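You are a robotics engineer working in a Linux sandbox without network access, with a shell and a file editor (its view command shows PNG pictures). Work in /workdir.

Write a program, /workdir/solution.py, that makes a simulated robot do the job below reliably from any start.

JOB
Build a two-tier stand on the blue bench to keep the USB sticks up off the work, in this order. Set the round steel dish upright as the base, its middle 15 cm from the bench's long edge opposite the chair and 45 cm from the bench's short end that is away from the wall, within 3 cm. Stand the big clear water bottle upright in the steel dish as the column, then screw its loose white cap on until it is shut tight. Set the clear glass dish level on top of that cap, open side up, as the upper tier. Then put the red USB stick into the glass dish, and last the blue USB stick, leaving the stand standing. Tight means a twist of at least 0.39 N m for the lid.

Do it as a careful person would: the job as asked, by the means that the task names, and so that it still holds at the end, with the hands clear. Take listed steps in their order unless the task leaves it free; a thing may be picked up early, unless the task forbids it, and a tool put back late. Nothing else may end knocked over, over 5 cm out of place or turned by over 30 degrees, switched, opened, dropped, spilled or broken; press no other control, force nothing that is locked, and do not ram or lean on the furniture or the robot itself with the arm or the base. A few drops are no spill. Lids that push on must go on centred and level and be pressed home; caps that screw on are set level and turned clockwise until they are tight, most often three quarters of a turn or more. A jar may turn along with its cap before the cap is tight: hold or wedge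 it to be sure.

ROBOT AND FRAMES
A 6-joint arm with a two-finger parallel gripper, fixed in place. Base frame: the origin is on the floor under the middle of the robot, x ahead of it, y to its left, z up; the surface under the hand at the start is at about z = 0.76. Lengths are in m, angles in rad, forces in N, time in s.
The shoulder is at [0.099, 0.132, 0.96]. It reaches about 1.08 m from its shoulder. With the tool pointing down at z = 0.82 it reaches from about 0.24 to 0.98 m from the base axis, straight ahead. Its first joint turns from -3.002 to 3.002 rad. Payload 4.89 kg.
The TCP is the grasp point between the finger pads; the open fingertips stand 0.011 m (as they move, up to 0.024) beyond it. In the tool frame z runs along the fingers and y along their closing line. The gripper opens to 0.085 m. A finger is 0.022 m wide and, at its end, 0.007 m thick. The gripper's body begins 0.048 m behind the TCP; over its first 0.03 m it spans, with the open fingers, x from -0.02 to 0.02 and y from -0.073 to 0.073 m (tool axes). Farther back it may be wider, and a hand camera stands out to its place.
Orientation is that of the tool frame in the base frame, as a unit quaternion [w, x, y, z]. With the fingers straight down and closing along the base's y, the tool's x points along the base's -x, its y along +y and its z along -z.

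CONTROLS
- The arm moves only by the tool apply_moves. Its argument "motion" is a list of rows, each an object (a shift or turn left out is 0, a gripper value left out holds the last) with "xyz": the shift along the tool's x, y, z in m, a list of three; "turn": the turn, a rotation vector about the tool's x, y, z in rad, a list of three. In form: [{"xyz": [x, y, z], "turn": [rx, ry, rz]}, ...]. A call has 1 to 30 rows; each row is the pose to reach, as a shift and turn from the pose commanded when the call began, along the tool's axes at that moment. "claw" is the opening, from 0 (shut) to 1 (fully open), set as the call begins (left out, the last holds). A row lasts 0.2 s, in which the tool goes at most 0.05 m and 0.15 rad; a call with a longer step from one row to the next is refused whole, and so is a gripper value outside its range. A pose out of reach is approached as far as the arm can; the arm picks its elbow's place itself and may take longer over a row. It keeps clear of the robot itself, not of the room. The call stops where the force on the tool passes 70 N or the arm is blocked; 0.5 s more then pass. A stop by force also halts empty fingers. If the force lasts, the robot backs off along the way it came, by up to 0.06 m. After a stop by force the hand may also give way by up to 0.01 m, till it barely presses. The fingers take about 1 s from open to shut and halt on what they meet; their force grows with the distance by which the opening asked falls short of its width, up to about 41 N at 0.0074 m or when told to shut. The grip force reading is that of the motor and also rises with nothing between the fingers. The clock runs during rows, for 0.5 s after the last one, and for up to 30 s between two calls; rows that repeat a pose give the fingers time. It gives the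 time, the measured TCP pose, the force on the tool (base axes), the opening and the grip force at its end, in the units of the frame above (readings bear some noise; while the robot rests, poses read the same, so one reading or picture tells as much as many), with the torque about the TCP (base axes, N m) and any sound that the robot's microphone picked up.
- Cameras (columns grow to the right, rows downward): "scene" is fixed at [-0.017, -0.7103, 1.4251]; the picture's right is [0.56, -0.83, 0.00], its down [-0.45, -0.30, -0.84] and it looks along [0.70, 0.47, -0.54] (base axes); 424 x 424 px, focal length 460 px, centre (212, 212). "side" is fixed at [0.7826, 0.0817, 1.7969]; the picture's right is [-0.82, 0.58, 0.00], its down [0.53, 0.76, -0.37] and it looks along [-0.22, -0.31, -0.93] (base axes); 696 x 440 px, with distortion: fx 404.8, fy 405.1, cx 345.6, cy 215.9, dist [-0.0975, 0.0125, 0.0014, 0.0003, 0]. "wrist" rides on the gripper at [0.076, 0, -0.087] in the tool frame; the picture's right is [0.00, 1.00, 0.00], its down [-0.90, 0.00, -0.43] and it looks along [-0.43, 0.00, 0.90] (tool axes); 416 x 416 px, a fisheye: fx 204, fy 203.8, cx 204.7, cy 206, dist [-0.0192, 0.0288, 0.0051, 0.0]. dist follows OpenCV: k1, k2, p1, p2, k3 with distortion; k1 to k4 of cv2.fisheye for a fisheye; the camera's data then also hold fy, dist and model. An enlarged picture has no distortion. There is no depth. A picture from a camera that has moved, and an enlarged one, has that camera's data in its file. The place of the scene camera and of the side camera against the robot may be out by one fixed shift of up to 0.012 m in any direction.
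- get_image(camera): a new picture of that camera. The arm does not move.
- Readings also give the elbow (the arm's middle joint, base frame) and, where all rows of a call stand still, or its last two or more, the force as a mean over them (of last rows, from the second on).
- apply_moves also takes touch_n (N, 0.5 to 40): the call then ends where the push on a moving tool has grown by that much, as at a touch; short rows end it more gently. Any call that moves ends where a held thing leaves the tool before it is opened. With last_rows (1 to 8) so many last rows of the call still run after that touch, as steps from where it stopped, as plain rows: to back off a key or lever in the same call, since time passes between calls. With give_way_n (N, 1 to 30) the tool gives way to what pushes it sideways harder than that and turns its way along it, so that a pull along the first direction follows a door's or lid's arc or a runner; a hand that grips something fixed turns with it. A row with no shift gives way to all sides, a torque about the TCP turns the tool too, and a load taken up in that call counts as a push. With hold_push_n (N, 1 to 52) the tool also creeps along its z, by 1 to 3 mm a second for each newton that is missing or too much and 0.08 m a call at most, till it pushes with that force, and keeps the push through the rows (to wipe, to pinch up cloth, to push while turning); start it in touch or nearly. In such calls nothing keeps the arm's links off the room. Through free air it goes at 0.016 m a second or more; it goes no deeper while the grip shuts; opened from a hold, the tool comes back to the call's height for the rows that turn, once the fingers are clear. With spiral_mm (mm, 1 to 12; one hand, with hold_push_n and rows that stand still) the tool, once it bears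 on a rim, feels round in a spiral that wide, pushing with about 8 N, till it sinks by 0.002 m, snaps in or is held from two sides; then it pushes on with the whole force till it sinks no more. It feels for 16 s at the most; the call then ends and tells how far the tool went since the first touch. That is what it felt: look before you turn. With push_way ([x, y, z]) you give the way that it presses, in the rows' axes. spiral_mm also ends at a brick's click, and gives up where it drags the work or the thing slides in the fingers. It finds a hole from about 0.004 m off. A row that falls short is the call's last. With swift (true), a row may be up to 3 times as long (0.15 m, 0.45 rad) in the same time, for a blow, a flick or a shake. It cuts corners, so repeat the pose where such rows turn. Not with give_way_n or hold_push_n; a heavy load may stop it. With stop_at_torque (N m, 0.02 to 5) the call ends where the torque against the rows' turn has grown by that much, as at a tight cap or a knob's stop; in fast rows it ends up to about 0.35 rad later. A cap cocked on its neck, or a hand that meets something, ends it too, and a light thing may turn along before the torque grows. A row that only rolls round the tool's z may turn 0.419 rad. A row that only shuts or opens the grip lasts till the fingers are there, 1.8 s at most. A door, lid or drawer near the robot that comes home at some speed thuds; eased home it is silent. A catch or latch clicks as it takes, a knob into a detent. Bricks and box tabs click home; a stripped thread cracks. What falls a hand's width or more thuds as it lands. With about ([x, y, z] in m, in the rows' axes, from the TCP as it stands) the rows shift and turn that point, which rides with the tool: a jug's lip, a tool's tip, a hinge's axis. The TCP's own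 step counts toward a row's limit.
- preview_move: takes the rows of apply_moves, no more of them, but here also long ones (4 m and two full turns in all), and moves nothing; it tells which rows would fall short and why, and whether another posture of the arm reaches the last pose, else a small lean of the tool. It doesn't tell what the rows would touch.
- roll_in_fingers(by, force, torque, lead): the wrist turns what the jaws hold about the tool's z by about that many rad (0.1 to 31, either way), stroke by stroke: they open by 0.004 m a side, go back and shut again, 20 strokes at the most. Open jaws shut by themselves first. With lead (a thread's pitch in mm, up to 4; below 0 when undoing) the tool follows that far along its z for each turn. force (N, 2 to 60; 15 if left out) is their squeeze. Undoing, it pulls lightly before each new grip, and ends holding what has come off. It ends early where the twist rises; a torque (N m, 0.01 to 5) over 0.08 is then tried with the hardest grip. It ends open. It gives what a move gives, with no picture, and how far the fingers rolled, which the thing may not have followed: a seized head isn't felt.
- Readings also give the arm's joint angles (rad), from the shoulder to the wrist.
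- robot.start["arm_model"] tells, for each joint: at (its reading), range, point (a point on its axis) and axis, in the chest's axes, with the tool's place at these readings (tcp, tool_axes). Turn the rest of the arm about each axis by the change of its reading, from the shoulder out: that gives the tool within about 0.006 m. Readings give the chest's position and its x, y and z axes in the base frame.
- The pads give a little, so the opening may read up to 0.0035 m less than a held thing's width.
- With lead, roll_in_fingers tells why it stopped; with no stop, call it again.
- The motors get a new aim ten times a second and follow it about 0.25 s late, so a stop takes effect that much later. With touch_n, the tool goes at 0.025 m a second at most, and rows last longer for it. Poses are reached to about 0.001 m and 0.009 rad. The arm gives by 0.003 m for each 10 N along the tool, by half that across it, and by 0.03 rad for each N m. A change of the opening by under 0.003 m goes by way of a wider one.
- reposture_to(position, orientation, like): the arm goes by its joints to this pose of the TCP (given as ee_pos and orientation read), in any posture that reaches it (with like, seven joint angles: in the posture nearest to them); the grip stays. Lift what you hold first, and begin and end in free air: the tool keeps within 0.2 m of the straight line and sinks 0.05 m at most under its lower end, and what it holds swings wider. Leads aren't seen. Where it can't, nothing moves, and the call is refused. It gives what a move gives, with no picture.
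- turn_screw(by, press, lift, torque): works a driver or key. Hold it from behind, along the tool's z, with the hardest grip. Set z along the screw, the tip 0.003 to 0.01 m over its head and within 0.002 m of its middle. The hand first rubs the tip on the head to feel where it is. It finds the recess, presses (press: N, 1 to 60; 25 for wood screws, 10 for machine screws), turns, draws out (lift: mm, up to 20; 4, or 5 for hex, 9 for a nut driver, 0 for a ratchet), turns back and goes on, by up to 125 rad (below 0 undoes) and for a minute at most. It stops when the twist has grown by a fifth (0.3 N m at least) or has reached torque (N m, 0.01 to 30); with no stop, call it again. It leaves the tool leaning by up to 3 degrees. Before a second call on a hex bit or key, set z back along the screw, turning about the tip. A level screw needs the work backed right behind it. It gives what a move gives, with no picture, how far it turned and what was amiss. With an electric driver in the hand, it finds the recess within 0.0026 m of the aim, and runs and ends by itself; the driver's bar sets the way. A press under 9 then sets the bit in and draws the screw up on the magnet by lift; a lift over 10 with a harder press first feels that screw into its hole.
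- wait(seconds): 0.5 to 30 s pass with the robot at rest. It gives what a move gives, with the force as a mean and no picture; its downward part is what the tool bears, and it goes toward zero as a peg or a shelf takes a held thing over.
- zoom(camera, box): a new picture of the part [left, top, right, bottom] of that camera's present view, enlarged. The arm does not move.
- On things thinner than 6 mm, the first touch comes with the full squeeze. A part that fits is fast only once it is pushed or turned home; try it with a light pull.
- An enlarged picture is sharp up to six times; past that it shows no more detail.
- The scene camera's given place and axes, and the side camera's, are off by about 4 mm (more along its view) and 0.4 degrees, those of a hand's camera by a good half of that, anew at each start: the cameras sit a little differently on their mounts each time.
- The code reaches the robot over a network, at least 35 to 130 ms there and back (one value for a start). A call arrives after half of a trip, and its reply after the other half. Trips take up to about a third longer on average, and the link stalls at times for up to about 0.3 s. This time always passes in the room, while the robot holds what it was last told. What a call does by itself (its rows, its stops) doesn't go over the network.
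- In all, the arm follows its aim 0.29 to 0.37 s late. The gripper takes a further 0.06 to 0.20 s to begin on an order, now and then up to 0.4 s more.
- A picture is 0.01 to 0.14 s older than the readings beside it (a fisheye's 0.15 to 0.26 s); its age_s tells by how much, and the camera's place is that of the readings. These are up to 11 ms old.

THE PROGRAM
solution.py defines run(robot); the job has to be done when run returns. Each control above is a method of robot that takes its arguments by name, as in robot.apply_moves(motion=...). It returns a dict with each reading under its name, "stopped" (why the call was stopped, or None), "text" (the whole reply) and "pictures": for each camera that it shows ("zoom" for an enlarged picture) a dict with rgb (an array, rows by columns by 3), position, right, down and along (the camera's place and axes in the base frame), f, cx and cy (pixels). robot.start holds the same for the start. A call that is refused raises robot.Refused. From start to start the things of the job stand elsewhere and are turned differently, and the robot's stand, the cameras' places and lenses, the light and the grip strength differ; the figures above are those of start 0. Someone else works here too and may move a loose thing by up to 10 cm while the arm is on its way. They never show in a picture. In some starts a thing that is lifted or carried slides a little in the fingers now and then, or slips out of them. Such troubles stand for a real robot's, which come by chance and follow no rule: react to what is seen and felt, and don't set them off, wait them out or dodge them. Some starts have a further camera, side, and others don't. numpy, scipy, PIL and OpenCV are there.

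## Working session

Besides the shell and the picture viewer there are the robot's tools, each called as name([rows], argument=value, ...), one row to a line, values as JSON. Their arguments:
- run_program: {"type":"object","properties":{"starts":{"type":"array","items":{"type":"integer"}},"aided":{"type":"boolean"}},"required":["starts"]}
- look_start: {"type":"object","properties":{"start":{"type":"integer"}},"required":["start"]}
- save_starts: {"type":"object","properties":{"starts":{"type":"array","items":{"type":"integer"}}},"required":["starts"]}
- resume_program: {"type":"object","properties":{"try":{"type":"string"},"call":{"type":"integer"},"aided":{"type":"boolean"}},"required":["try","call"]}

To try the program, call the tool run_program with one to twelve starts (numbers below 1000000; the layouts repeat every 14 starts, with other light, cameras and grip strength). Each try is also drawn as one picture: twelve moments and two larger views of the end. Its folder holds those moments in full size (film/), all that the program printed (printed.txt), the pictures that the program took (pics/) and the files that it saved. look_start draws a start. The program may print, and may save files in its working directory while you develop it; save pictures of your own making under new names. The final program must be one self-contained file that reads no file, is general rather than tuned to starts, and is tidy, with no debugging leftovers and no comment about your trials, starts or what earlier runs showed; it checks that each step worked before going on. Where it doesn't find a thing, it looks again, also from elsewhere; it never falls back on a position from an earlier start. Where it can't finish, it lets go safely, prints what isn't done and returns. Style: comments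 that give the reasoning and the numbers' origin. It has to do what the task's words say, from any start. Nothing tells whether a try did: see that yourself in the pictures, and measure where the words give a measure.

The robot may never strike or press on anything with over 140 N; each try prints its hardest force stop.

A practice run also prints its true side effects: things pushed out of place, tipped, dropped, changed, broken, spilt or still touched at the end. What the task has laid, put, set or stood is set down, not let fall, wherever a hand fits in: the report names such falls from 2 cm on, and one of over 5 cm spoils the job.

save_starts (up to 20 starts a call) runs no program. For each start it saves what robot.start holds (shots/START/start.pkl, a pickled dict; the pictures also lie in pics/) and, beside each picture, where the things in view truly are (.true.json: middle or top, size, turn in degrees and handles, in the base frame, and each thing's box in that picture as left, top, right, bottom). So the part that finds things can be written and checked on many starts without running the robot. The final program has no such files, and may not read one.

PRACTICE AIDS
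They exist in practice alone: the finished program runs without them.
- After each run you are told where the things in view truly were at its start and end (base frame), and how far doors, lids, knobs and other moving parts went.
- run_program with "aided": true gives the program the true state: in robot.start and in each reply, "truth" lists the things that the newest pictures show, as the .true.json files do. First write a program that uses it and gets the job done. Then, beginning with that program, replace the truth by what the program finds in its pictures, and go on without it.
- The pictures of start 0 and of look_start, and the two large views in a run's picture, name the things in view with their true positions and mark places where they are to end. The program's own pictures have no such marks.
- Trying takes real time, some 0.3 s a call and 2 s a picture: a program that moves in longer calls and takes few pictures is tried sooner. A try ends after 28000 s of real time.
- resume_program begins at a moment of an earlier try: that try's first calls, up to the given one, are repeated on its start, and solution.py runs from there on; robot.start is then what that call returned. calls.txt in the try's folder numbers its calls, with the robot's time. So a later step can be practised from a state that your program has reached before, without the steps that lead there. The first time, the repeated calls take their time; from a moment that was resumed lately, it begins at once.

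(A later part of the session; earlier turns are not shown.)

View /workdir/v/all_scene.png

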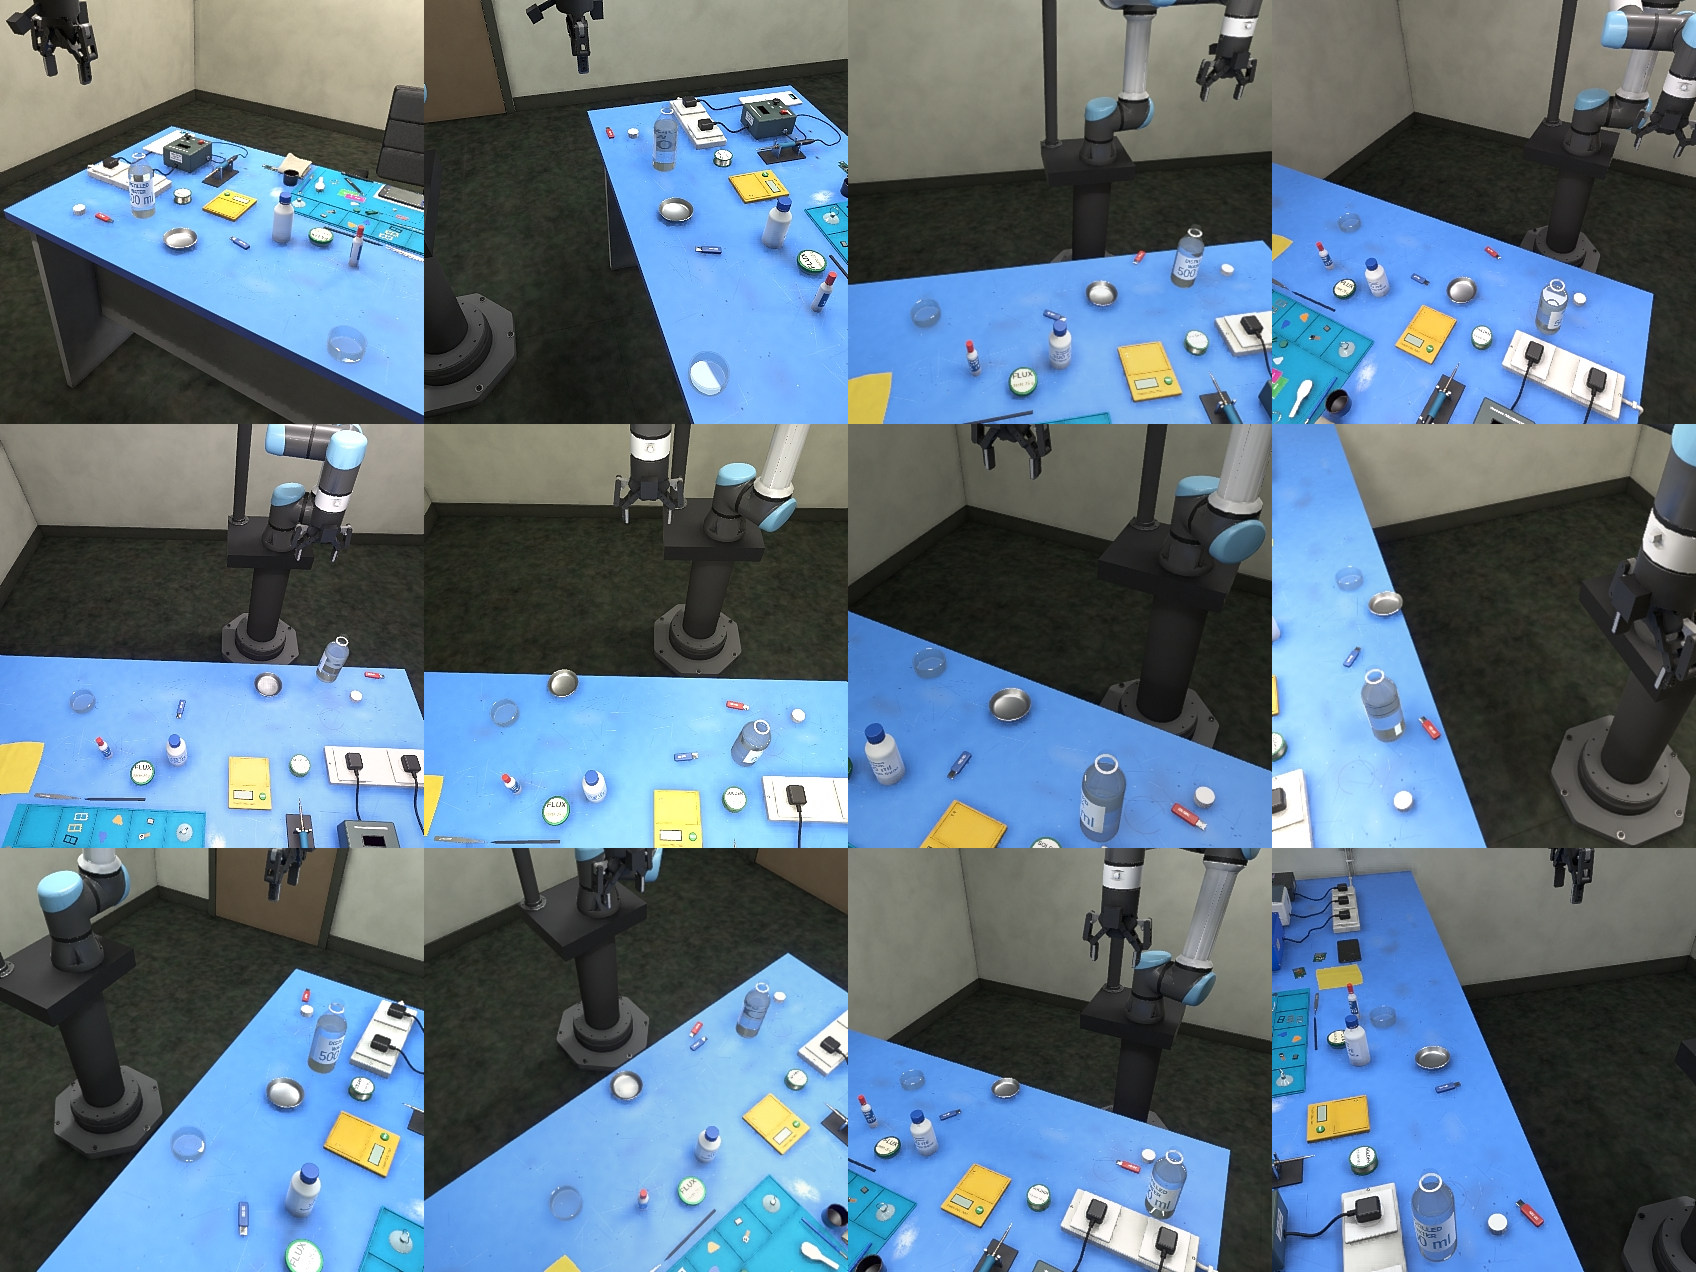

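View /workdir/v/all_wrist.png

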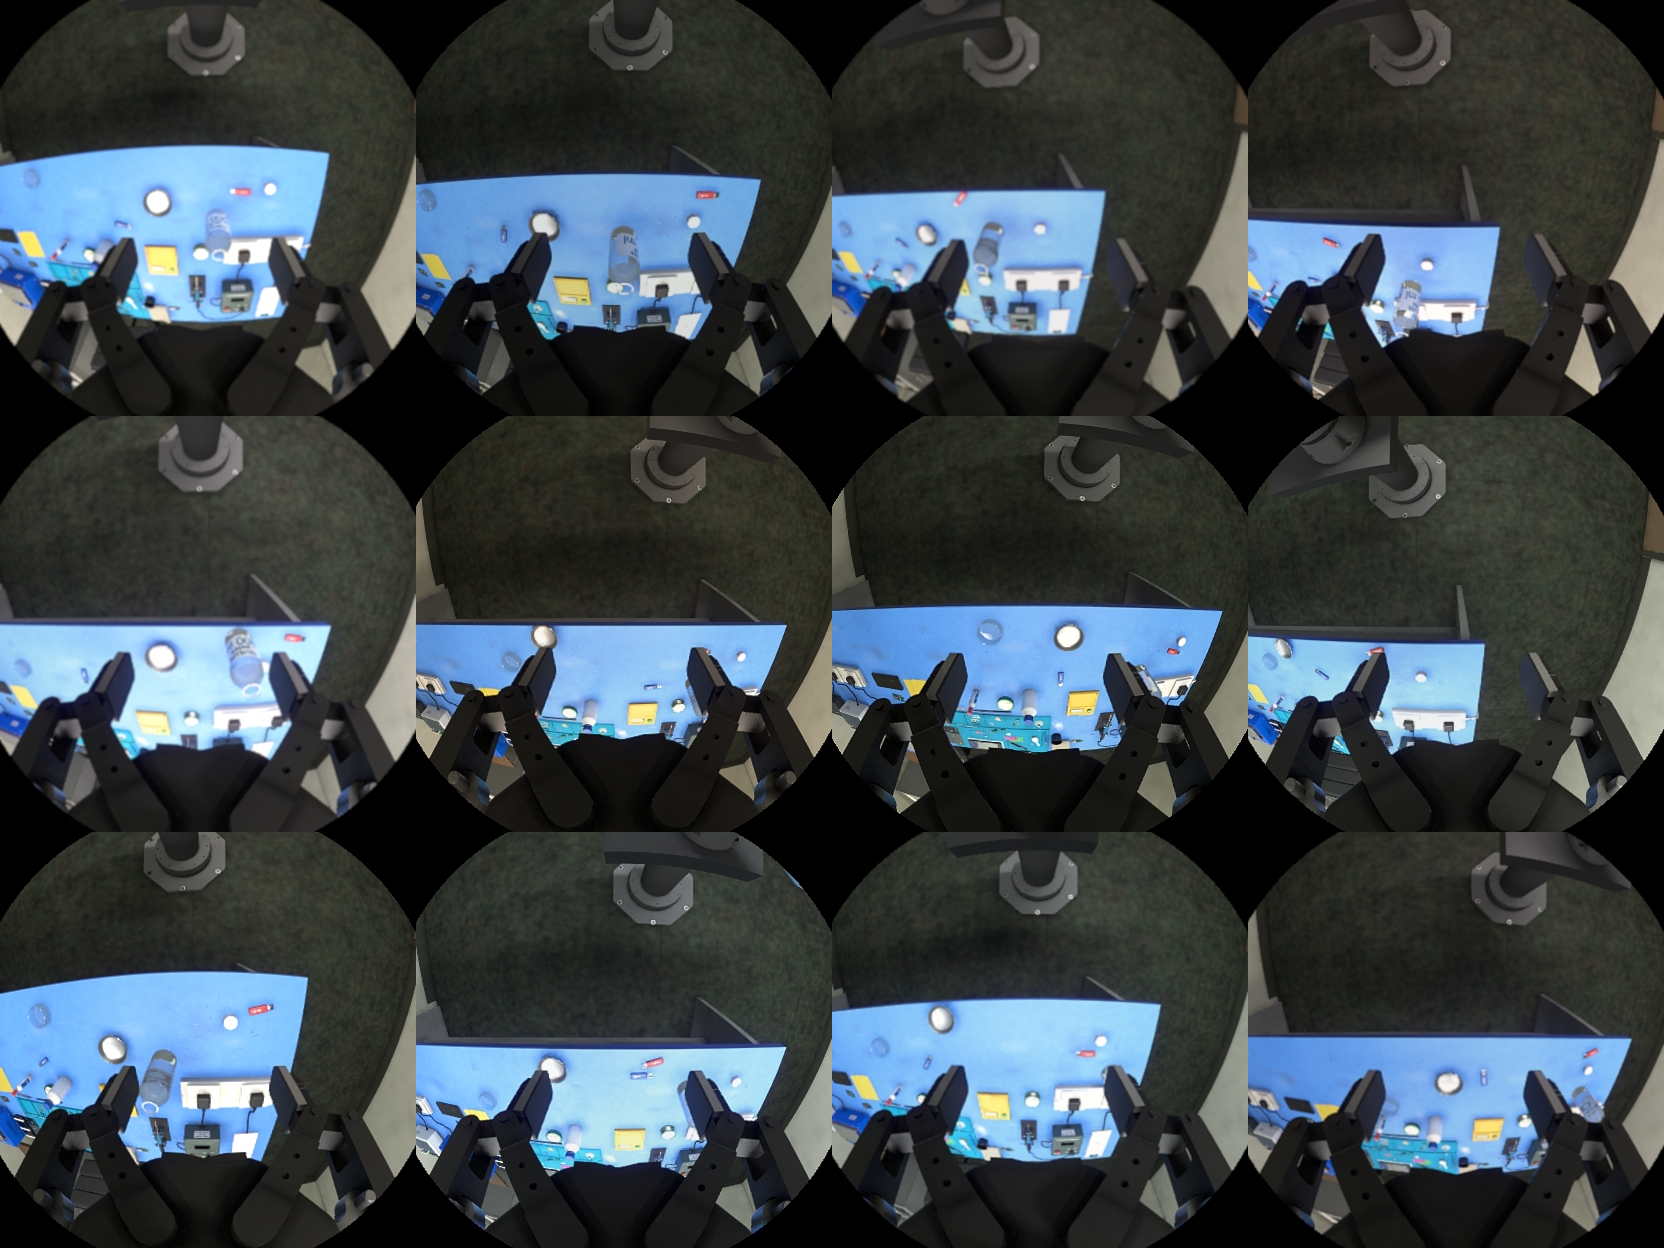

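View /workdir/v/s0.png

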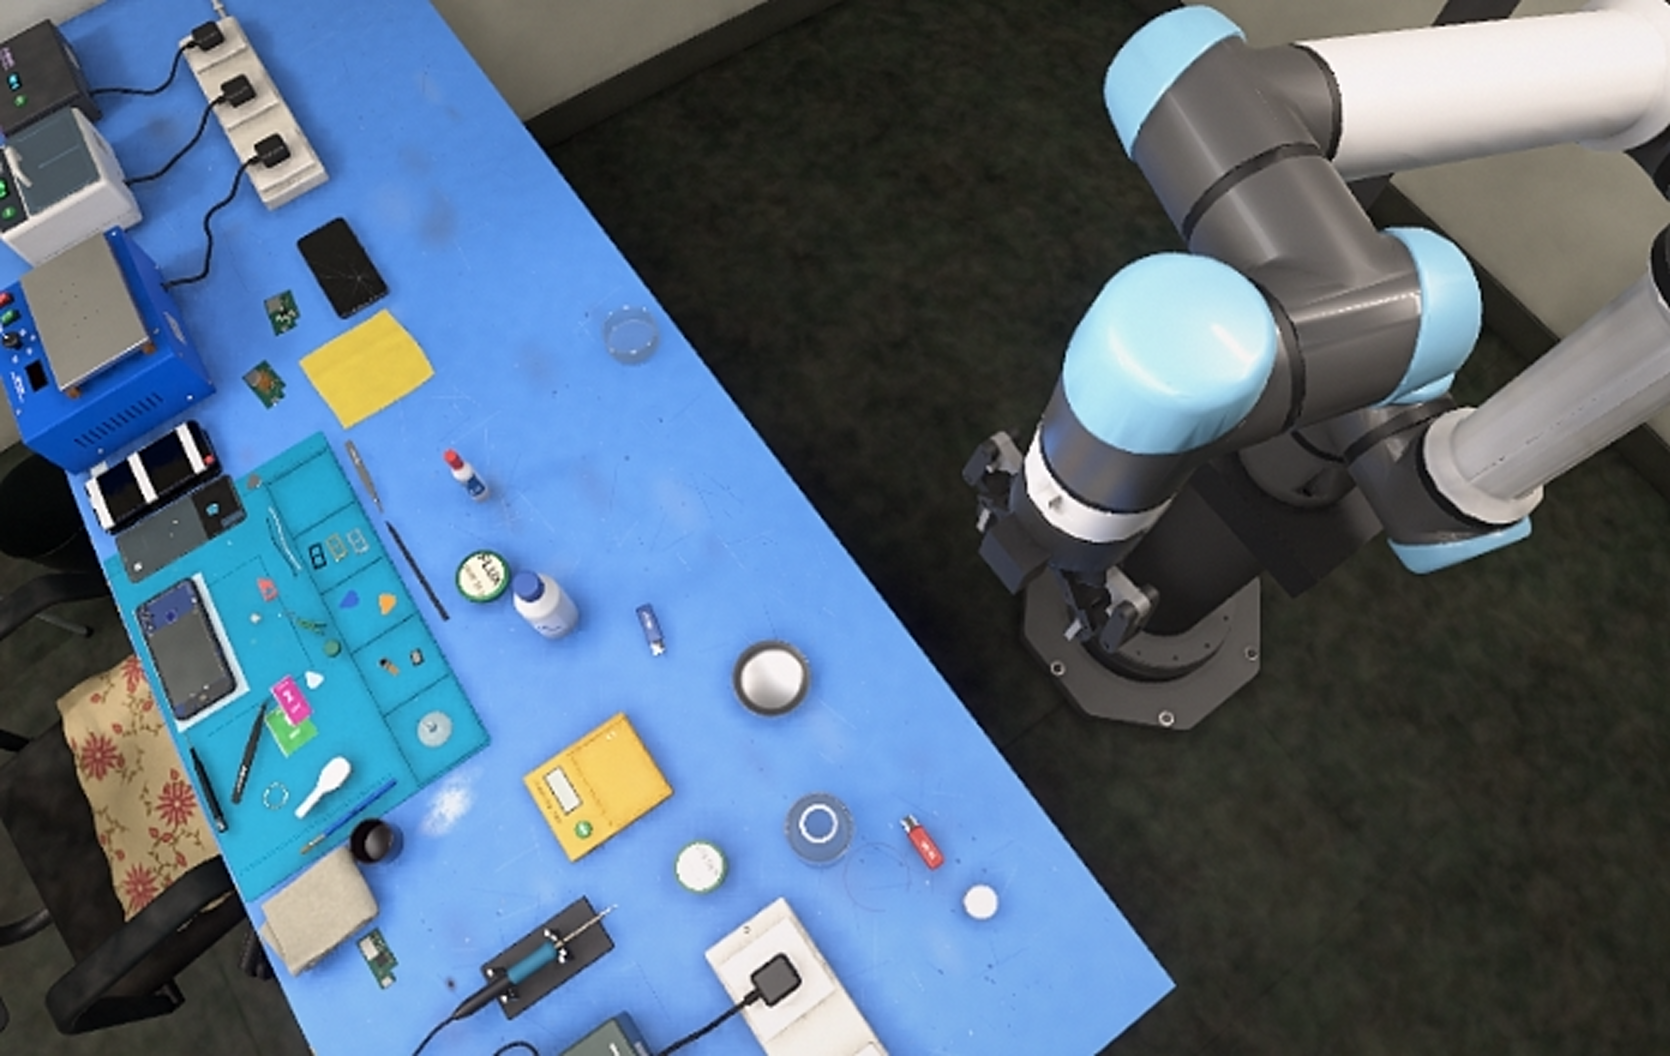

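```bash
cd /workdir; cat > base.py <<'E'
import time, pickle
import numpy as np, cv2
from scipy.spatial.transform import Rotation as Rot

DOWN = np.array([[-1.,0,0],[0,1,0],[0,0,-1]])
def Rz(a): return Rot.from_rotvec([0,0,a]).as_matrix()
def down(yaw=0.): return Rz(yaw)@DOWN
class Arm:
    def __init__(s, robot):
        s.r=robot; s.take(robot.start); s.cp,s.cR=s.p.copy(),s.R.copy()
    def take(s,o):
        s.o=o; s.p=np.array(o['ee_pos']); q=o['orientation']; s.R=Rot.from_quat([q[1],q[2],q[3],q[0]]).as_matrix()
        return o
    def sync(s): s.cp,s.cR=s.p.copy(),s.R.copy()
    def go(s,p=None,R=None,step=0.04,turn=0.14,hold=0,**kw):
        p=s.cp.copy() if p is None else np.array(p,float); R=s.cR.copy() if R is None else R
        while True:
            d=s.cR.T@(p-s.cp); w=Rot.from_matrix(s.cR.T@R).as_rotvec()
            n=max(1,int(np.ceil(max(np.linalg.norm(d)/step,np.linalg.norm(w)/turn))))
            m=min(n,30-hold)
            rows=[{'xyz':(d*k/n).tolist(),'turn':(w*k/n).tolist()} for k in range(1,m+1)]
            if m==n: rows+= [rows[-1]]*hold
            o=s.take(s.r.apply_moves(motion=rows,**kw))
            if o['stopped']:
                s.sync(); return o
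            s.cp=s.cp+s.cR@d*m/n; s.cR=s.cR@Rot.from_rotvec(w*m/n).as_matrix()
            if m==n: return o
    def grip(s,w,rows=1):
        return s.take(s.r.apply_moves(motion=[{}]*rows,claw=float(np.clip(w/0.085,0,1))))
def project(pic,P):
    P=np.atleast_2d(P)-pic['position']
    x,y,z=P@pic['right'],P@pic['down'],P@pic['along']
    fy=pic.get('fy',pic['f'])
    if pic.get('model')=='fisheye':
        r=np.hypot(x,y)+1e-12; t=np.arctan2(r,z); k=pic['dist']
        td=t*(1+k[0]*t**2+k[1]*t**4+k[2]*t**6+k[3]*t**8); a,b=x*td/r,y*td/r
    else:
        a,b=x/z,y/z
        if 'dist' in pic:
            k1,k2,p1,p2,k3=pic['dist']; r2=a*a+b*b; g=1+k1*r2+k2*r2**2+k3*r2**3
            a,b=a*g+2*p1*a*b+p2*(r2+2*a*a), b*g+p1*(r2+2*b*b)+2*p2*a*b
    return np.stack([pic['cx']+pic['f']*a,pic['cy']+fy*b],-1)
def things(o):
    t=o['truth']
    return t
E
cat > p1.py <<'E'
def run(robot):
    A=Arm(robot)
    print(robot.start.keys()); print(robot.start['truth'])
    T={}
    tr=robot.start['truth']
    for t in tr:
        if 'centre' in t: T.setdefault(t['name'],[]).append(np.array(t['centre']))
    sc=robot.start['pictures']['scene']
    def zoom(cam,pic,P,half):
        u=project(pic,P)[0]
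        o=robot.zoom(camera=cam,box=[int(u[0]-half),int(u[1]-half),int(u[0]+half),int(u[1]+half)])
        print(o['text']); print({k:(v if k!='rgb' else v.shape) for k,v in o['pictures']['zoom'].items()})
        return o
    zoom('scene',sc,T['steel parts dish'][0],30)
    zoom('scene',sc,T['distilled water bottle'][0],45)
    zoom('scene',sc,T['glass dish'][0],30)
    zoom('scene',sc,T['lid'][0]+[0,-.04,0],30)
    for n,h in [('steel parts dish',.2),('glass dish',.2),('lid',.3),('distilled water bottle',.2)]:
        c=T[n][0]
        A.go([c[0],c[1],1.1])
        o=A.go([c[0]-.02,c[1],c[2]+h])
        print(n,o['text'],list(o.keys()),list(o.get('pictures',{})), A.cp)
        o=robot.get_image(camera='wrist')
        print(o['text'])
        zoom('wrist',o['pictures']['wrist'],c,50)
        A.go([c[0],c[1],1.1])
E
cat base.py p1.py > solution.py
```

```text
(no output)
```

run_program(starts=[0], aided=true)

```text
start 0: the program ran to its end; ended at 24 s after 24 calls; force stops 0; side effects: none; picture: runs/002_start0/film.png
truly, at the start (base frame, m): steel parts dish middle [0.713, -0.139, 0.768], turned -83.0 degrees; bare bench strip top [0.69, -0.6, 0.76], turned 90.0 degrees; distilled water bottle middle [0.764, 0.024, 0.854], turned -66.0 degrees; glass dish middle [0.616, -0.594, 0.775], turned -82.0 degrees; lid middle [0.67, 0.17, 0.768], turned 90.0 degrees; usb stick middle [0.682, 0.089, 0.764], turned -91.0 degrees; usb stick middle [0.79, -0.262, 0.764], turned 78.0 degrees
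truly, at the end (base frame, m): steel parts dish middle [0.713, -0.139, 0.768], turned -83.0 degrees; bare bench strip top [0.69, -0.6, 0.76], turned 90.0 degrees; distilled water bottle middle [0.764, 0.024, 0.854], turned -66.0 degrees; glass dish middle [0.616, -0.594, 0.775], turned -82.0 degrees; lid middle [0.67, 0.17, 0.768], turned 90.0 degrees; usb stick middle [0.682, 0.089, 0.764], turned -91.0 degrees; usb stick middle [0.79, -0.262, 0.764], turned 78.0 degrees; soldering station plug middle [0.875, 0.11, 0.794], turned 90.0 degrees; solder reel middle [0.88, -0.02, 0.772], turned 90.0 degrees; soldering station cord middle [0.958, 0.109, 0.781]; charging pad plug middle [0.875, 0.25, 0.794], turned 90.0 degrees; battery test button middle [0.959, -0.119, 0.775], slid to -0.0 (shut 0.0, open 0.002); battery tester middle [0.925, -0.15, 0.767], turned 90.0 degrees; lid middle [0.87, -0.335, 0.878], turned 100.0 degrees; soldering station dial middle [1.103, 0.125, 0.841], turned to 0.0 degrees (shut 0.0, open 240.0); soldering station middle [1.075, 0.105, 0.795], turned 90.0 degrees
truly, parts that move: battery test button slides from 0 (shut) to 2 (open) mm: -0 at the start, -0 to -0 on the way, -0 at the end; straight tweezers leg turns from 0 (shut) to 2 (open) degrees: -0 at the start, -0 to -0 on the way, -0 at the end; soldering station dial turns from 0 (shut) to 240 (open) degrees: 0 at the start, 0 to 0 on the way, 0 at the end
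ce', 'ft_torque', 'width', 'grip_force', 'joint angles', 'elbow', "joints allow a turn about the tool's z of", 'chest position', 'chest axes', 'truth', 'pictures'] [] [ 0.596 -0.594  0.975]
taken
3.87 times; it has an f, cx and cy of its own
{'position': array([ 0.5224, -0.5947,  1.0624]), 'right': array([-1.3e-03,  1.0e+00,  8.0e-04]), 'down': array([9.033e-01, 8.000e-04, 4.291e-01]), 'along': array([ 0.4291,  0.0013, -0.9033]), 'f': 788.9, 'cx': 210.8, 'cy': 322.5, 'age_s': 0.235, 'rgb': (416, 416, 3)}
lid t: 18.2
ee_pos: [0.6496, 0.1695, 1.0674]
orientation: [0.0, 0.0, 1.0, 0.0]
force: [-0.6, 0.4, -0.1]
ft_torque: [0.0, -0.01, 0.02]
width: 0.0854
grip_force: 0.0
joint angles: [0.059, 0.265, 0.0, 1.461, 1.726, 1.571, 0.059]
elbow: [0.1728, 0.0119, 1.3692]
joints allow a turn about the tool's z of: [2.967, -2.967]
chest position: [0.0001, 0.0001, 0.9601]
chest axes: [[1.0, 0.0, 0.0], [0.0, 1.0, 0.0], [0.0, 0.0, 1.0]] ['stopped', 'text', 't', 'ee_pos', 'orientation', 'force', 'ft_torque', 'width', 'grip_force', 'joint angles', 'elbow', "joints allow a turn about the tool's z of", 'chest position', 'chest axes', 'truth', 'pictures'] [] [0.65  0.17  1.068]
taken
3.78 times; it has an f, cx and cy of its own
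{'position': array([0.5754, 0.1694, 1.1553]), 'right': array([-1.2e-03,  1.0e+00,  4.0e-04]), 'down': array([9.032e-01, 9.000e-04, 4.292e-01]), 'along': array([ 4.292e-01,  9.000e-04, -9.032e-01]), 'f': 770.5, 'cx': 210.7, 'cy': 384.0, 'age_s': 0.223, 'rgb': (416, 416, 3)}
distilled water bottle t: 22.4
ee_pos: [0.7431, 0.0239, 1.0535]
orientation: [0.0, 0.0, 1.0, 0.0]
force: [0.4, -0.5, -0.5]
ft_torque: [0.02, -0.04, 0.01]
width: 0.0854
grip_force: 0.0
joint angles: [-0.162, 0.442, 0.0, 1.255, 1.695, 1.571, -0.162]
elbow: [0.24, -0.0243, 1.3466]
joints allow a turn about the tool's z of: [3.142, -2.793]
chest position: [0.0001, 0.0001, 0.9601]
chest axes: [[1.0, 0.0, 0.0], [0.0, 1.0, 0.0], [0.0, 0.0, 1.0]] ['stopped', 'text', 't', 'ee_pos', 'orientation', 'force', 'ft_torque', 'width', 'grip_force', 'joint angles', 'elbow', "joints allow a turn about the tool's z of", 'chest position', 'chest axes', 'truth', 'pictures'] [] [0.744 0.024 1.054]
taken
3.87 times; it has an f, cx and cy of its own
{'position': array([0.6689, 0.0238, 1.1412]), 'right': array([-1.5e-03,  1.0e+00,  3.0e-04]), 'down': array([0.9034, 0.0012, 0.429 ]), 'along': array([ 4.290e-01,  9.000e-04, -9.034e-01]), 'f': 788.9, 'cx': 210.8, 'cy': 318.3, 'age_s': 0.233, 'rgb': (416, 416, 3)}
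```

```bash
cd /workdir; ls runs/002_start0 runs/002_start0/pics; head -c 2500 runs/002_start0/printed.txt; cat runs/002_start0/calls.txt | cut -c1-200 | head -30; cat > mont.py <<'E'
import sys,cv2,numpy as np
out=sys.argv[1]; n=int(sys.argv[2]); ims=[cv2.imread(f) for f in sys.argv[3:]]
h=max(i.shape[0] for i in ims); w=max(i.shape[1] for i in ims)
o=[]
for f,i in zip(sys.argv[3:],ims):
    i=cv2.copyMakeBorder(i,0,h-i.shape[0],0,w-i.shape[1],0); cv2.putText(i,f.split('/')[-1][:-4],(4,14),0,.45,(0,255,255),1); o.append(i)
while len(o)%n: o.append(np.zeros_like(o[0]))
cv2.imwrite(out,np.vstack([np.hstack(o[k:k+n]) for k in range(0,len(o),n)]))
E
python3 mont.py v/a.png 4 runs/002_start0/pics/*zoom*.png
```

```text
runs/002_start0:
calls.txt
film
film.png
pics
printed.txt
solution.py

runs/002_start0/pics:
000_scene.json
000_scene.png
000_side.json
000_side.png
000_wrist.json
000_wrist.png
001_zoom.json
001_zoom.png
002_zoom.json
002_zoom.png
003_zoom.json
003_zoom.png
004_zoom.json
004_zoom.png
007_wrist.json
007_wrist.png
008_zoom.json
008_zoom.png
013_wrist.json
013_wrist.png
014_zoom.json
014_zoom.png
020_wrist.json
020_wrist.png
021_zoom.json
021_zoom.png
026_wrist.json
026_wrist.png
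027_zoom.json
027_zoom.png
dict_keys(['stopped', 'text', 't', 'ee_pos', 'orientation', 'force', 'ft_torque', 'width', 'grip_force', 'joint angles', 'elbow', 'chest position', 'chest axes', 'truth', 'pictures', 'arm_model'])
[{'name': 'steel parts dish', 'centre': [0.713, -0.139, 0.768], 'size': [0.084, 0.082, 0.017], 'yaw': -83.0, 'tilt': 0, 'foot_top_z': [0.76, 0.777]}, {'name': 'bare bench strip', 'top': [0.69, -0.6, 0.76], 'size': [1.7, 0.25], 'yaw': 90.0}, {'name': 'distilled water bottle', 'centre': [0.764, 0.024, 0.854], 'size': [0.064, 0.064, 0.188], 'yaw': -66.0, 'tilt': 0, 'foot_top_z': [0.76, 0.948]}, {'name': 'glass dish', 'centre': [0.616, -0.594, 0.775], 'size': [0.07, 0.068, 0.03], 'yaw': -82.0, 'tilt': 0, 'foot_top_z': [0.76, 0.79]}, {'name': 'lid', 'centre': [0.67, 0.17, 0.768], 'size': [0.032, 0.032, 0.016], 'yaw': 90.0, 'tilt': 0, 'foot_top_z': [0.76, 0.776]}, {'name': 'usb stick', 'centre': [0.682, 0.089, 0.764], 'size': [0.058, 0.018, 0.009], 'yaw': -91.0, 'tilt': 0, 'foot_top_z': [0.76, 0.769]}, {'name': 'usb stick', 'centre': [0.79, -0.262, 0.764], 'size': [0.058, 0.018, 0.009], 'yaw': 78.0, 'tilt': 0, 'foot_top_z': [0.76, 0.769]}]
7.07 times; it has an f, cx and cy of its own
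{'position': array([-0.017 , -0.7103,  1.4251]), 'right': array([ 0.5552, -0.8317,  0.    ]), 'down': array([-0.4457, -0.2975, -0.8443]), 'along': array([ 0.7022,  0.4688, -0.5359]), 'f': 3250.8, 'cx': 416.9, 'cy': 42.4, 'age_s': 0.123, 'rgb': (424, 424, 3)}
4.71 times; it has an f, cx and cy of its own
{'position': array([-0.017 , -0.7103,  1.4251]), 'right': array([ 0.5552, -0.8317,  0.    ]), 'down': array([-0.4457, -0.2975, -0.8443]), 'along': array([ 0.7022,  0.4688, -0.5359]), 'f': 2167.2, 'cx': 532.4, 'cy': 367.5, 'age_s': 0.09, 'rgb': (424, 424, 3)}
7.07 times; it has an f, cx and cy of its own
{'position': array([-0.017 , -0.7103,  1.4251]), 'right': array([ 0.5552, -0.8317,  0.    ]), 'down': array([-0.4457, -0.2975, -0.8443]), 'along': array([ 0.7022,  0.4688, -0.5359]), 'f': 3250.8, 'cx': -763.2, 'cy': -678.4, 'age_s': 0.077, 'rgb': (424, 424, 3)}
7.07 times; it has an f, cx and cy of its own
{'position': array([-0.017 , -0.7103,  1.4251]), 'right': array([ 0.5552, -0.8317,  0.    ]), 'down': array([-0.4457, -0.2975, -0.8443]), 'along': array([ 0.7022,  0.4688, -0.5359]), 'f': 3250.8, 'cx': 1052.9, 'cy': 219.1, 'age_s': 0.11, 'rgb': (424, 424, 3)}
steel parts dish t: 4.0
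ee_pos: [0.6935, -0.1387, 0.9687]
orientation: [0.0, 0.0, 1.0, 0.0]
force: [0.1, 0.0, -0.4]
ft_torque: [-0.1 0.1 s zoom
2 0.2 s zoom
3 0.3 s zoom
4 0.5 s zoom
5 2.4 s apply_moves
6 4.0 s apply_moves
7 4.1 s get_image
8 4.2 s zoom
9 5.8 s apply_moves
10 9.1 s apply_moves
11 10.7 s apply_moves
12 10.8 s get_image
13 10.9 s zoom
14 12.5 s apply_moves
15 17.3 s apply_moves
16 18.2 s apply_moves
17 18.4 s get_image
18 18.5 s zoom
19 19.4 s apply_moves
20 21.2 s apply_moves
21 22.4 s apply_moves
22 22.5 s get_image
23 22.6 s zoom
24 23.8 s apply_moves
```

View /workdir/v/a.png

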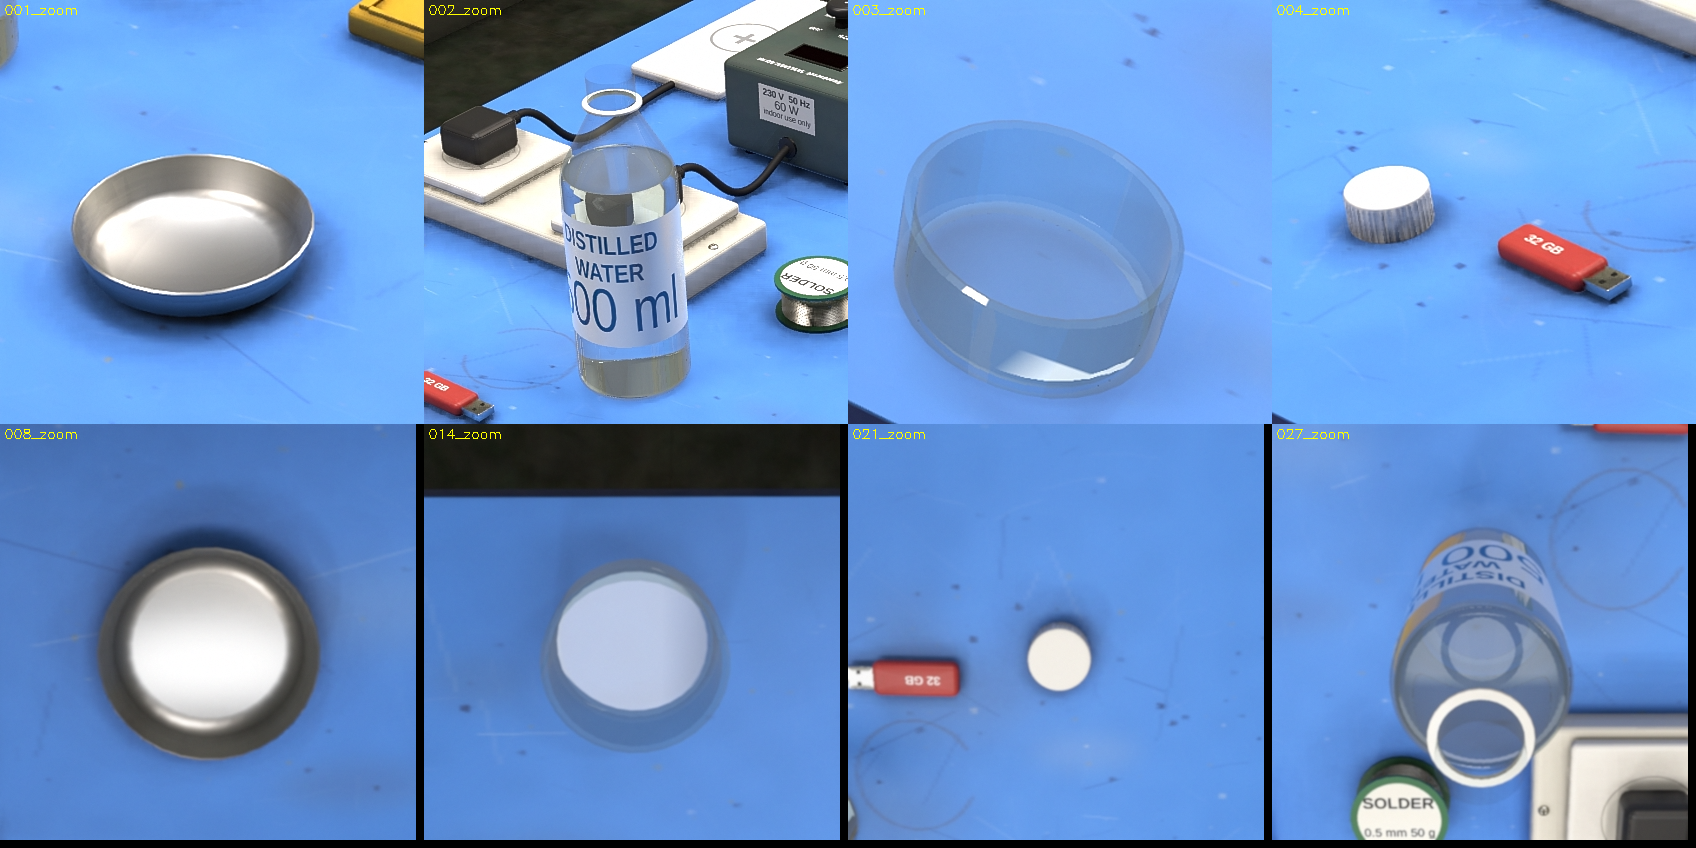

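```bash
cd /workdir; cat > aid.py <<'E'
def tr(o,name,near=None):
    c=[t for t in o['truth'] if t['name']==name]
    if name=='lid': c=[t for t in c if abs(t['size'][0]-.032)<.002 and t['size'][2]<.018] or c
    if near is not None: c.sort(key=lambda t:np.linalg.norm(np.array(t['centre'][:2])-near[:2]))
    return c[0] if c else None
def show(A,tag,*names):
    o=A.o
    print(tag,'t',o['t'],'p',o['ee_pos'],'F',o['force'],'M',o['ft_torque'],'w',o['width'],'g',o['grip_force'],'j6',o['joint angles'][-1],'stop',o['stopped'])
    extra=[l for l in o['text'].split('\n') if l.split(':')[0] not in ('t','ee_pos','orientation','force','ft_torque','width','grip_force','joint angles','elbow',"joints allow a turn about the tool's z of",'chest position','chest axes')]
    if extra: print('    +',extra)
    for n in names:
        t=tr(o,n)
        if t: print('     ',n,t['centre'],'yaw',t['yaw'],'tilt',t['tilt'],t['foot_top_z'])
def zoomat(A,cam,P,half):
    u=project(A.r.start['pictures'][cam] if cam!='wrist' else A.r.get_image(camera='wrist')['pictures']['wrist'],P)[0]
    return A.r.zoom(camera=cam,box=[int(u[0]-half),int(u[1]-half),int(u[0]+half),int(u[1]+half)])
S,B,G,L,U='steel parts dish','distilled water bottle','glass dish','lid','usb stick'
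E
cat > p2.py <<'E'
def run(robot):
    A=Arm(robot); o=robot.start
    st=tr(o,'bare bench strip')['top']; goal=np.array([st[0]+.02,st[1]+.5])
    c=np.array(tr(o,S)['centre'])
    # rim pinch on -y side
    A.go([c[0],c[1]-.039,1.05],claw=.03/.085)
    A.go([c[0],c[1]-.039,.83])
    A.go([c[0],c[1]-.039,.789],step=.01); show(A,'at rim',S)
    A.grip(0,3); show(A,'pinch',S); zoomat(A,'scene',c,35)
    A.go(A.cp+[0,0,.02],step=.01,hold=3); show(A,'lift',S); zoomat(A,'scene',c,35)
    A.go(A.cp+[*(goal-c[:2]),0],step=.02); show(A,'over',S)
    A.go(A.cp+[0,0,-.025],step=.004,touch_n=3); show(A,'down',S)
    A.grip(.03,2); show(A,'open',S)
    A.go([*A.cp[:2],1.02]); show(A,'up',S)
    b=np.array(tr(A.o,B)['centre']); d=np.array(tr(A.o,S)['centre'])
    A.go([b[0],b[1],1.02],claw=.06/.085)
    A.go([b[0],b[1],.950],step=.02); show(A,'at neck',B)
    A.grip(0,3); show(A,'grip',B); zoomat(A,'scene',b+[0,0,.09],30); zoomat(A,'wrist',b+[0,0,.09],70)
    A.go(A.cp+[0,0,.03],step=.01,hold=4); show(A,'lift',B)
    A.go([d[0],d[1],A.cp[2]],step=.015,hold=4); show(A,'over',B)
    A.go(A.cp+[0,0,-.035],step=.004,touch_n=4); show(A,'down',B,S)
    A.grip(.06,2); show(A,'open',B,S)
    A.go([*A.cp[:2],1.02]); show(A,'up',B,S)
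    l=np.array(tr(A.o,L)['centre'])
    A.go([l[0],l[1],1.02]); A.go([l[0],l[1],.82]); A.go([l[0],l[1],.787],step=.01)
    A.grip(0,3); show(A,'grip cap',L); zoomat(A,'scene',l,30); zoomat(A,'wrist',l,70)
    A.go([*A.cp[:2],1.02]); b=np.array(tr(A.o,B)['centre'])
    A.go([b[0],b[1],1.0],down(2.8)); show(A,'over',L,B)
E
cat base.py aid.py p2.py > solution.py
```

```text
(no output)
```

run_program(starts=[0], aided=true)

```text
start 0: the program ran to its end; ended at 48 s after 31 calls; force stops 0; side effects: water bottle/cap is still touched; picture: runs/003_start0/film.png
truly, at the start (base frame, m): steel parts dish middle [0.713, -0.139, 0.768], turned -83.0 degrees; bare bench strip top [0.69, -0.6, 0.76], turned 90.0 degrees; distilled water bottle middle [0.764, 0.024, 0.854], turned -66.0 degrees; glass dish middle [0.616, -0.594, 0.775], turned -82.0 degrees; lid middle [0.67, 0.17, 0.768], turned 90.0 degrees; usb stick middle [0.682, 0.089, 0.764], turned -91.0 degrees; usb stick middle [0.79, -0.262, 0.764], turned 78.0 degrees
truly, at the end (base frame, m): steel parts dish middle [0.711, -0.103, 0.768], turned -84.0 degrees; bare bench strip top [0.69, -0.6, 0.76], turned 90.0 degrees; distilled water bottle middle [0.712, -0.103, 0.858], turned -66.0 degrees; glass dish middle [0.616, -0.594, 0.775], turned -82.0 degrees; lid middle [0.71, -0.094, 0.982], turned -115.0 degrees; usb stick middle [0.682, 0.089, 0.764], turned -91.0 degrees; usb stick middle [0.79, -0.262, 0.764], turned 78.0 degrees; solder reel middle [0.88, -0.02, 0.772], turned 90.0 degrees; lid middle [0.87, -0.335, 0.878], turned 100.0 degrees; battery tester middle [0.925, -0.15, 0.767], turned 90.0 degrees; soldering station plug middle [0.875, 0.11, 0.794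], turned 90.0 degrees; battery test button middle [0.959, -0.119, 0.775], slid to -0.0 (shut 0.0, open 0.002); alcohol bottle middle [0.87, -0.335, 0.821], turned 100.0 degrees; soldering station cord middle [0.958, 0.109, 0.781]; soldering iron rest middle [1.055, -0.035, 0.784], turned 90.0 degrees; charging pad plug middle [0.875, 0.25, 0.794], turned 90.0 degrees
truly, parts that move: battery test button slides from 0 (shut) to 2 (open) mm: -0 at the start, -0 to -0 on the way, -0 at the end; soldering station dial turns from 0 (shut) to 240 (open) degrees: 0 at the start, 0 to 0 on the way, 0 at the end
7] F [0.4, -1.0, -0.4] M [0.01, -0.01, -0.03] w 0.0271 g 41.0 j6 -0.157 stop None
    + ['mean force: [0.13, -0.54, 0.1]']
      distilled water bottle [0.764, 0.024, 0.854] yaw -66.0 tilt 0 [0.76, 0.948]
lift t 24.1 p [0.7634, 0.0246, 0.9799] F [0.4, 0.2, -3.8] M [0.0, -0.01, 0.02] w 0.0271 g 40.8 j6 -0.157 stop None
    + ['mean force: [-0.13, -0.03, -4.07]']
      distilled water bottle [0.764, 0.025, 0.884] yaw -66.0 tilt 0 [0.79, 0.978]
over t 27.7 p [0.7105, -0.1024, 0.9802] F [0.0, -0.6, -3.7] M [-0.02, -0.01, 0.01] w 0.0271 g 40.3 j6 -0.361 stop None
    + ['mean force: [0.0, -0.2, -3.96]']
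      distilled water bottle [0.711, -0.102, 0.885] yaw -66.0 tilt 0 [0.79, 0.979]
down t 30.1 p [0.7116, -0.1028, 0.9538] F [1.2, 0.4, -3.2] M [0.0, -0.06, 0.01] w 0.0271 g 40.9 j6 -0.361 stop stopped in row 9: the force on the tool changed by as much as was asked; the commanded pose now lies on the row's line, as far along as the tool got
    + ["stopped in row 9: the force on the tool changed by as much as was asked; the commanded pose now lies on the row's line, as far along as the tool got"]
      distilled water bottle [0.712, -0.103, 0.858] yaw -66.0 tilt 0 [0.764, 0.952]
      steel parts dish [0.711, -0.103, 0.768] yaw -84.0 tilt 0 [0.76, 0.777]
open t 31.9 p [0.7116, -0.1028, 0.9538] F [-0.1, 0.6, 0.3] M [0.0, 0.01, -0.03] w 0.0603 g 0.0 j6 -0.361 stop None
    + ['mean force: [-0.03, 0.06, -0.39]']
      distilled water bottle [0.712, -0.103, 0.858] yaw -66.0 tilt 0 [0.764, 0.952]
      steel parts dish [0.711, -0.103, 0.768] yaw -84.0 tilt 0 [0.76, 0.777]
up t 33.1 p [0.711, -0.1025, 1.0202] F [-0.2, -0.1, -0.3] M [-0.01, 0.02, 0.02] w 0.0603 g 0.0 j6 -0.361 stop None
      distilled water bottle [0.712, -0.103, 0.858] yaw -66.0 tilt 0 [0.764, 0.952]
      steel parts dish [0.711, -0.103, 0.768] yaw -84.0 tilt 0 [0.76, 0.777]
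grip cap t 41.0 p [0.6695, 0.1689, 0.7862] F [-0.3, 0.3, -0.5] M [-0.03, -0.03, 0.02] w 0.0318 g 40.5 j6 0.056 stop None
    + ['mean force: [0.14, 0.04, 0.02]']
      lid [0.67, 0.169, 0.768] yaw 90.0 tilt 0 [0.76, 0.776]
over t 48.3 p [0.7103, -0.0944, 1.0007] F [0.3, -0.2, -0.2] M [0.01, 0.0, -0.01] w 0.0318 g 40.5 j6 -3.06 stop None
    + ['out of reach, approached as far as the arm can: row 21 (row 21: joint 6 at its end (1 is at the shoulder); short by 0.009 m and 0.087 rad)']
      lid [0.71, -0.094, 0.982] yaw -115.0 tilt 0 [0.974, 0.99]
      distilled water bottle [0.712, -0.103, 0.858] yaw -66.0 tilt 0 [0.764, 0.952]
```

```bash
cd /workdir; head -22 runs/003_start0/printed.txt; tail -5 runs/003_start0/calls.txt;  python3 mont.py v/a.png 3 runs/003_start0/pics/*zoom*.png
```

```text
at rim t 5.9 p [0.7127, -0.1778, 0.7887] F [-0.2, 0.3, 1.4] M [0.01, -0.03, -0.02] w 0.0304 g 0.0 j6 -0.466 stop None
      steel parts dish [0.713, -0.139, 0.768] yaw -83.0 tilt 0 [0.76, 0.777]
pinch t 7.9 p [0.7133, -0.1777, 0.7914] F [0.4, 0.8, 5.1] M [0.36, 0.0, -0.03] w 0.0073 g 41.0 j6 -0.468 stop None
    + ['mean force: [0.22, 0.67, 3.21]']
      steel parts dish [0.714, -0.14, 0.77] yaw -85.0 tilt 2 [0.759, 0.78]
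lift t 10.0 p [0.7131, -0.1781, 0.8087] F [-0.4, 0.6, -0.2] M [0.05, 0.0, 0.03] w 0.0048 g 38.0 j6 -0.466 stop None
    + ['mean force: [-0.14, 0.16, 0.32]']
      steel parts dish [0.714, -0.143, 0.777] yaw -84.0 tilt 18 [0.755, 0.799]
over t 11.3 p [0.7094, -0.1395, 0.8089] F [-0.9, -0.6, 0.4] M [0.02, -0.01, 0.02] w 0.0048 g 38.3 j6 -0.415 stop None
      steel parts dish [0.71, -0.105, 0.777] yaw -84.0 tilt 18 [0.755, 0.799]
down t 12.4 p [0.7098, -0.139, 0.8085] F [0.3, -0.6, -0.2] M [0.02, 0.02, 0.01] w 0.0048 g 37.8 j6 -0.414 stop stopped in row 2: the force on the tool changed by as much as was asked; the commanded pose now lies on the row's line, as far along as the tool got
    + ["stopped in row 2: the force on the tool changed by as much as was asked; the commanded pose now lies on the row's line, as far along as the tool got"]
      steel parts dish [0.711, -0.104, 0.777] yaw -84.0 tilt 17 [0.755, 0.799]
open t 14.0 p [0.7098, -0.1391, 0.8086] F [-0.1, -0.4, -0.3] M [-0.02, 0.01, 0.0] w 0.03 g 0.1 j6 -0.414 stop None
    + ['mean force: [-0.1, 0.18, 0.01]']
      steel parts dish [0.711, -0.103, 0.768] yaw -84.0 tilt 0 [0.76, 0.777]
up t 15.9 p [0.7097, -0.1387, 1.02] F [-0.7, -0.3, 0.2] M [-0.02, 0.0, 0.0] w 0.03 g 0.1 j6 -0.414 stop None
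      steel parts dish [0.711, -0.103, 0.768] yaw -84.0 tilt 0 [0.76, 0.777]
at neck t 19.3 p [0.7633, 0.0243, 0.9498] F [-1.0, 1.0, 0.1] M [0.03, -0.01, 0.02] w 0.0602 g 0.0 j6 -0.157 stop None
      distilled water bottle [0.764, 0.024, 0.854] yaw -66.0 tilt 0 [0.76, 0.948]
grip t 21.5 p [0.7633, 0.0243, 0.9497] F [0.4, -1.0, -0.4] M [0.01, -0.01, -0.03] w 0.0271 g 41.0 j6 -0.157 stop None
    + ['mean force: [0.13, -0.54, 0.1]']
27 41.1 s zoom
28 41.2 s get_image
29 41.3 s zoom
30 43.3 s apply_moves
31 48.3 s apply_moves
```

View /workdir/v/a.png

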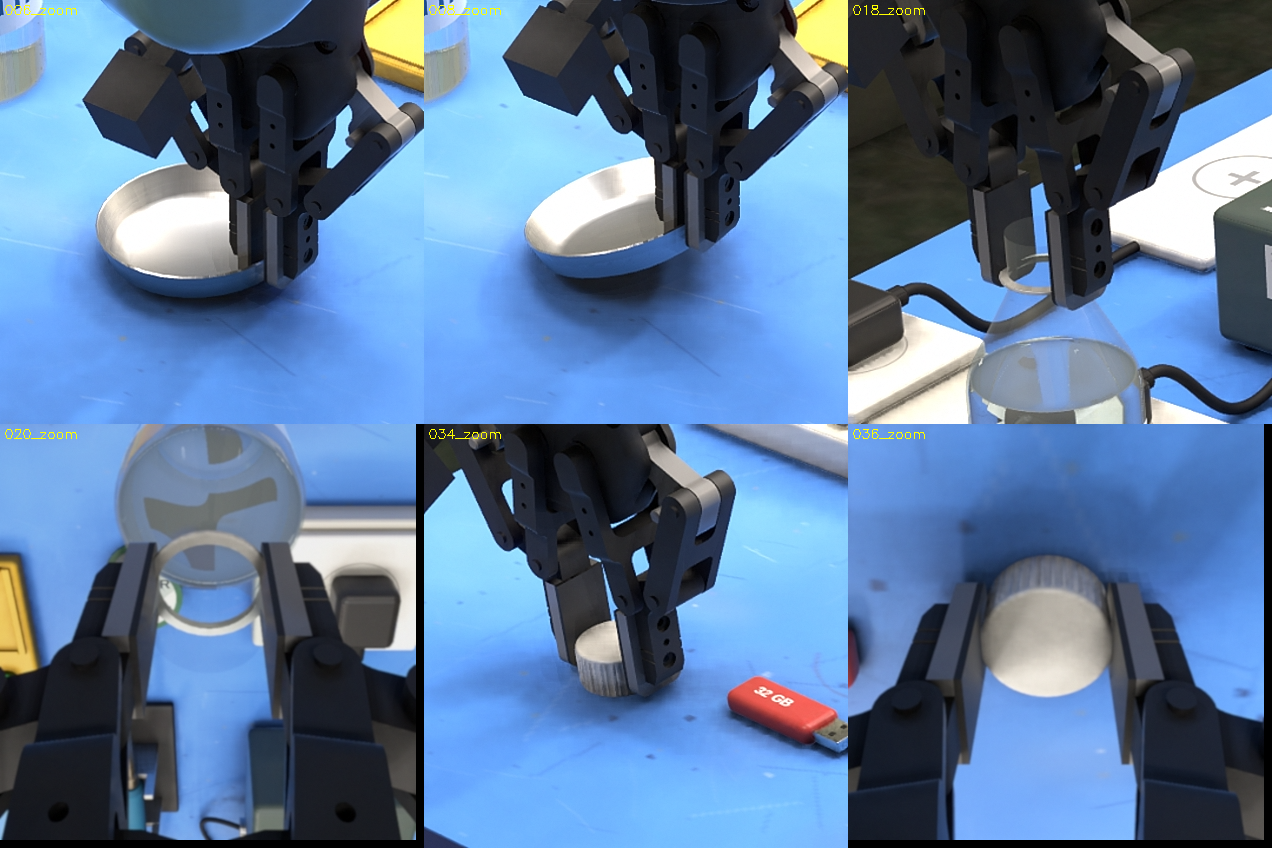

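```bash
cd /workdir; cat > p3.py <<'E'
def run(robot):
    A=Arm(robot); o=robot.start
    b=np.array([0.712, -0.103])
    A.go([b[0],b[1],1.0],down(2.5)); show(A,'over',L,B)
    l=np.array(tr(A.o,L)['centre'])
    A.go(A.cp+[*(b-l[:2]),-.018],step=.01); show(A,'over',L,B)
    A.go(A.cp+[0,0,-.03],step=.003,touch_n=5); show(A,'touch',L,B,S)
    zoomat(A,'scene',[*b,.95],30)
    o=A.take(robot.apply_moves(motion=[{}]*8,hold_push_n=20)); A.sync(); show(A,'push',L,B,S)
    for k in range(11):
        rows=[{'turn':[0,0,.125*i]} for i in range(1,5)]
        o=A.take(robot.apply_moves(motion=rows,hold_push_n=30,stop_at_torque=.5)); show(A,'turn',L,B,S)
        if o['stopped']: break
    zoomat(A,'scene',[*b,.95],30)
E
cat base.py aid.py p3.py > solution.py
```

```text
(no output)
```

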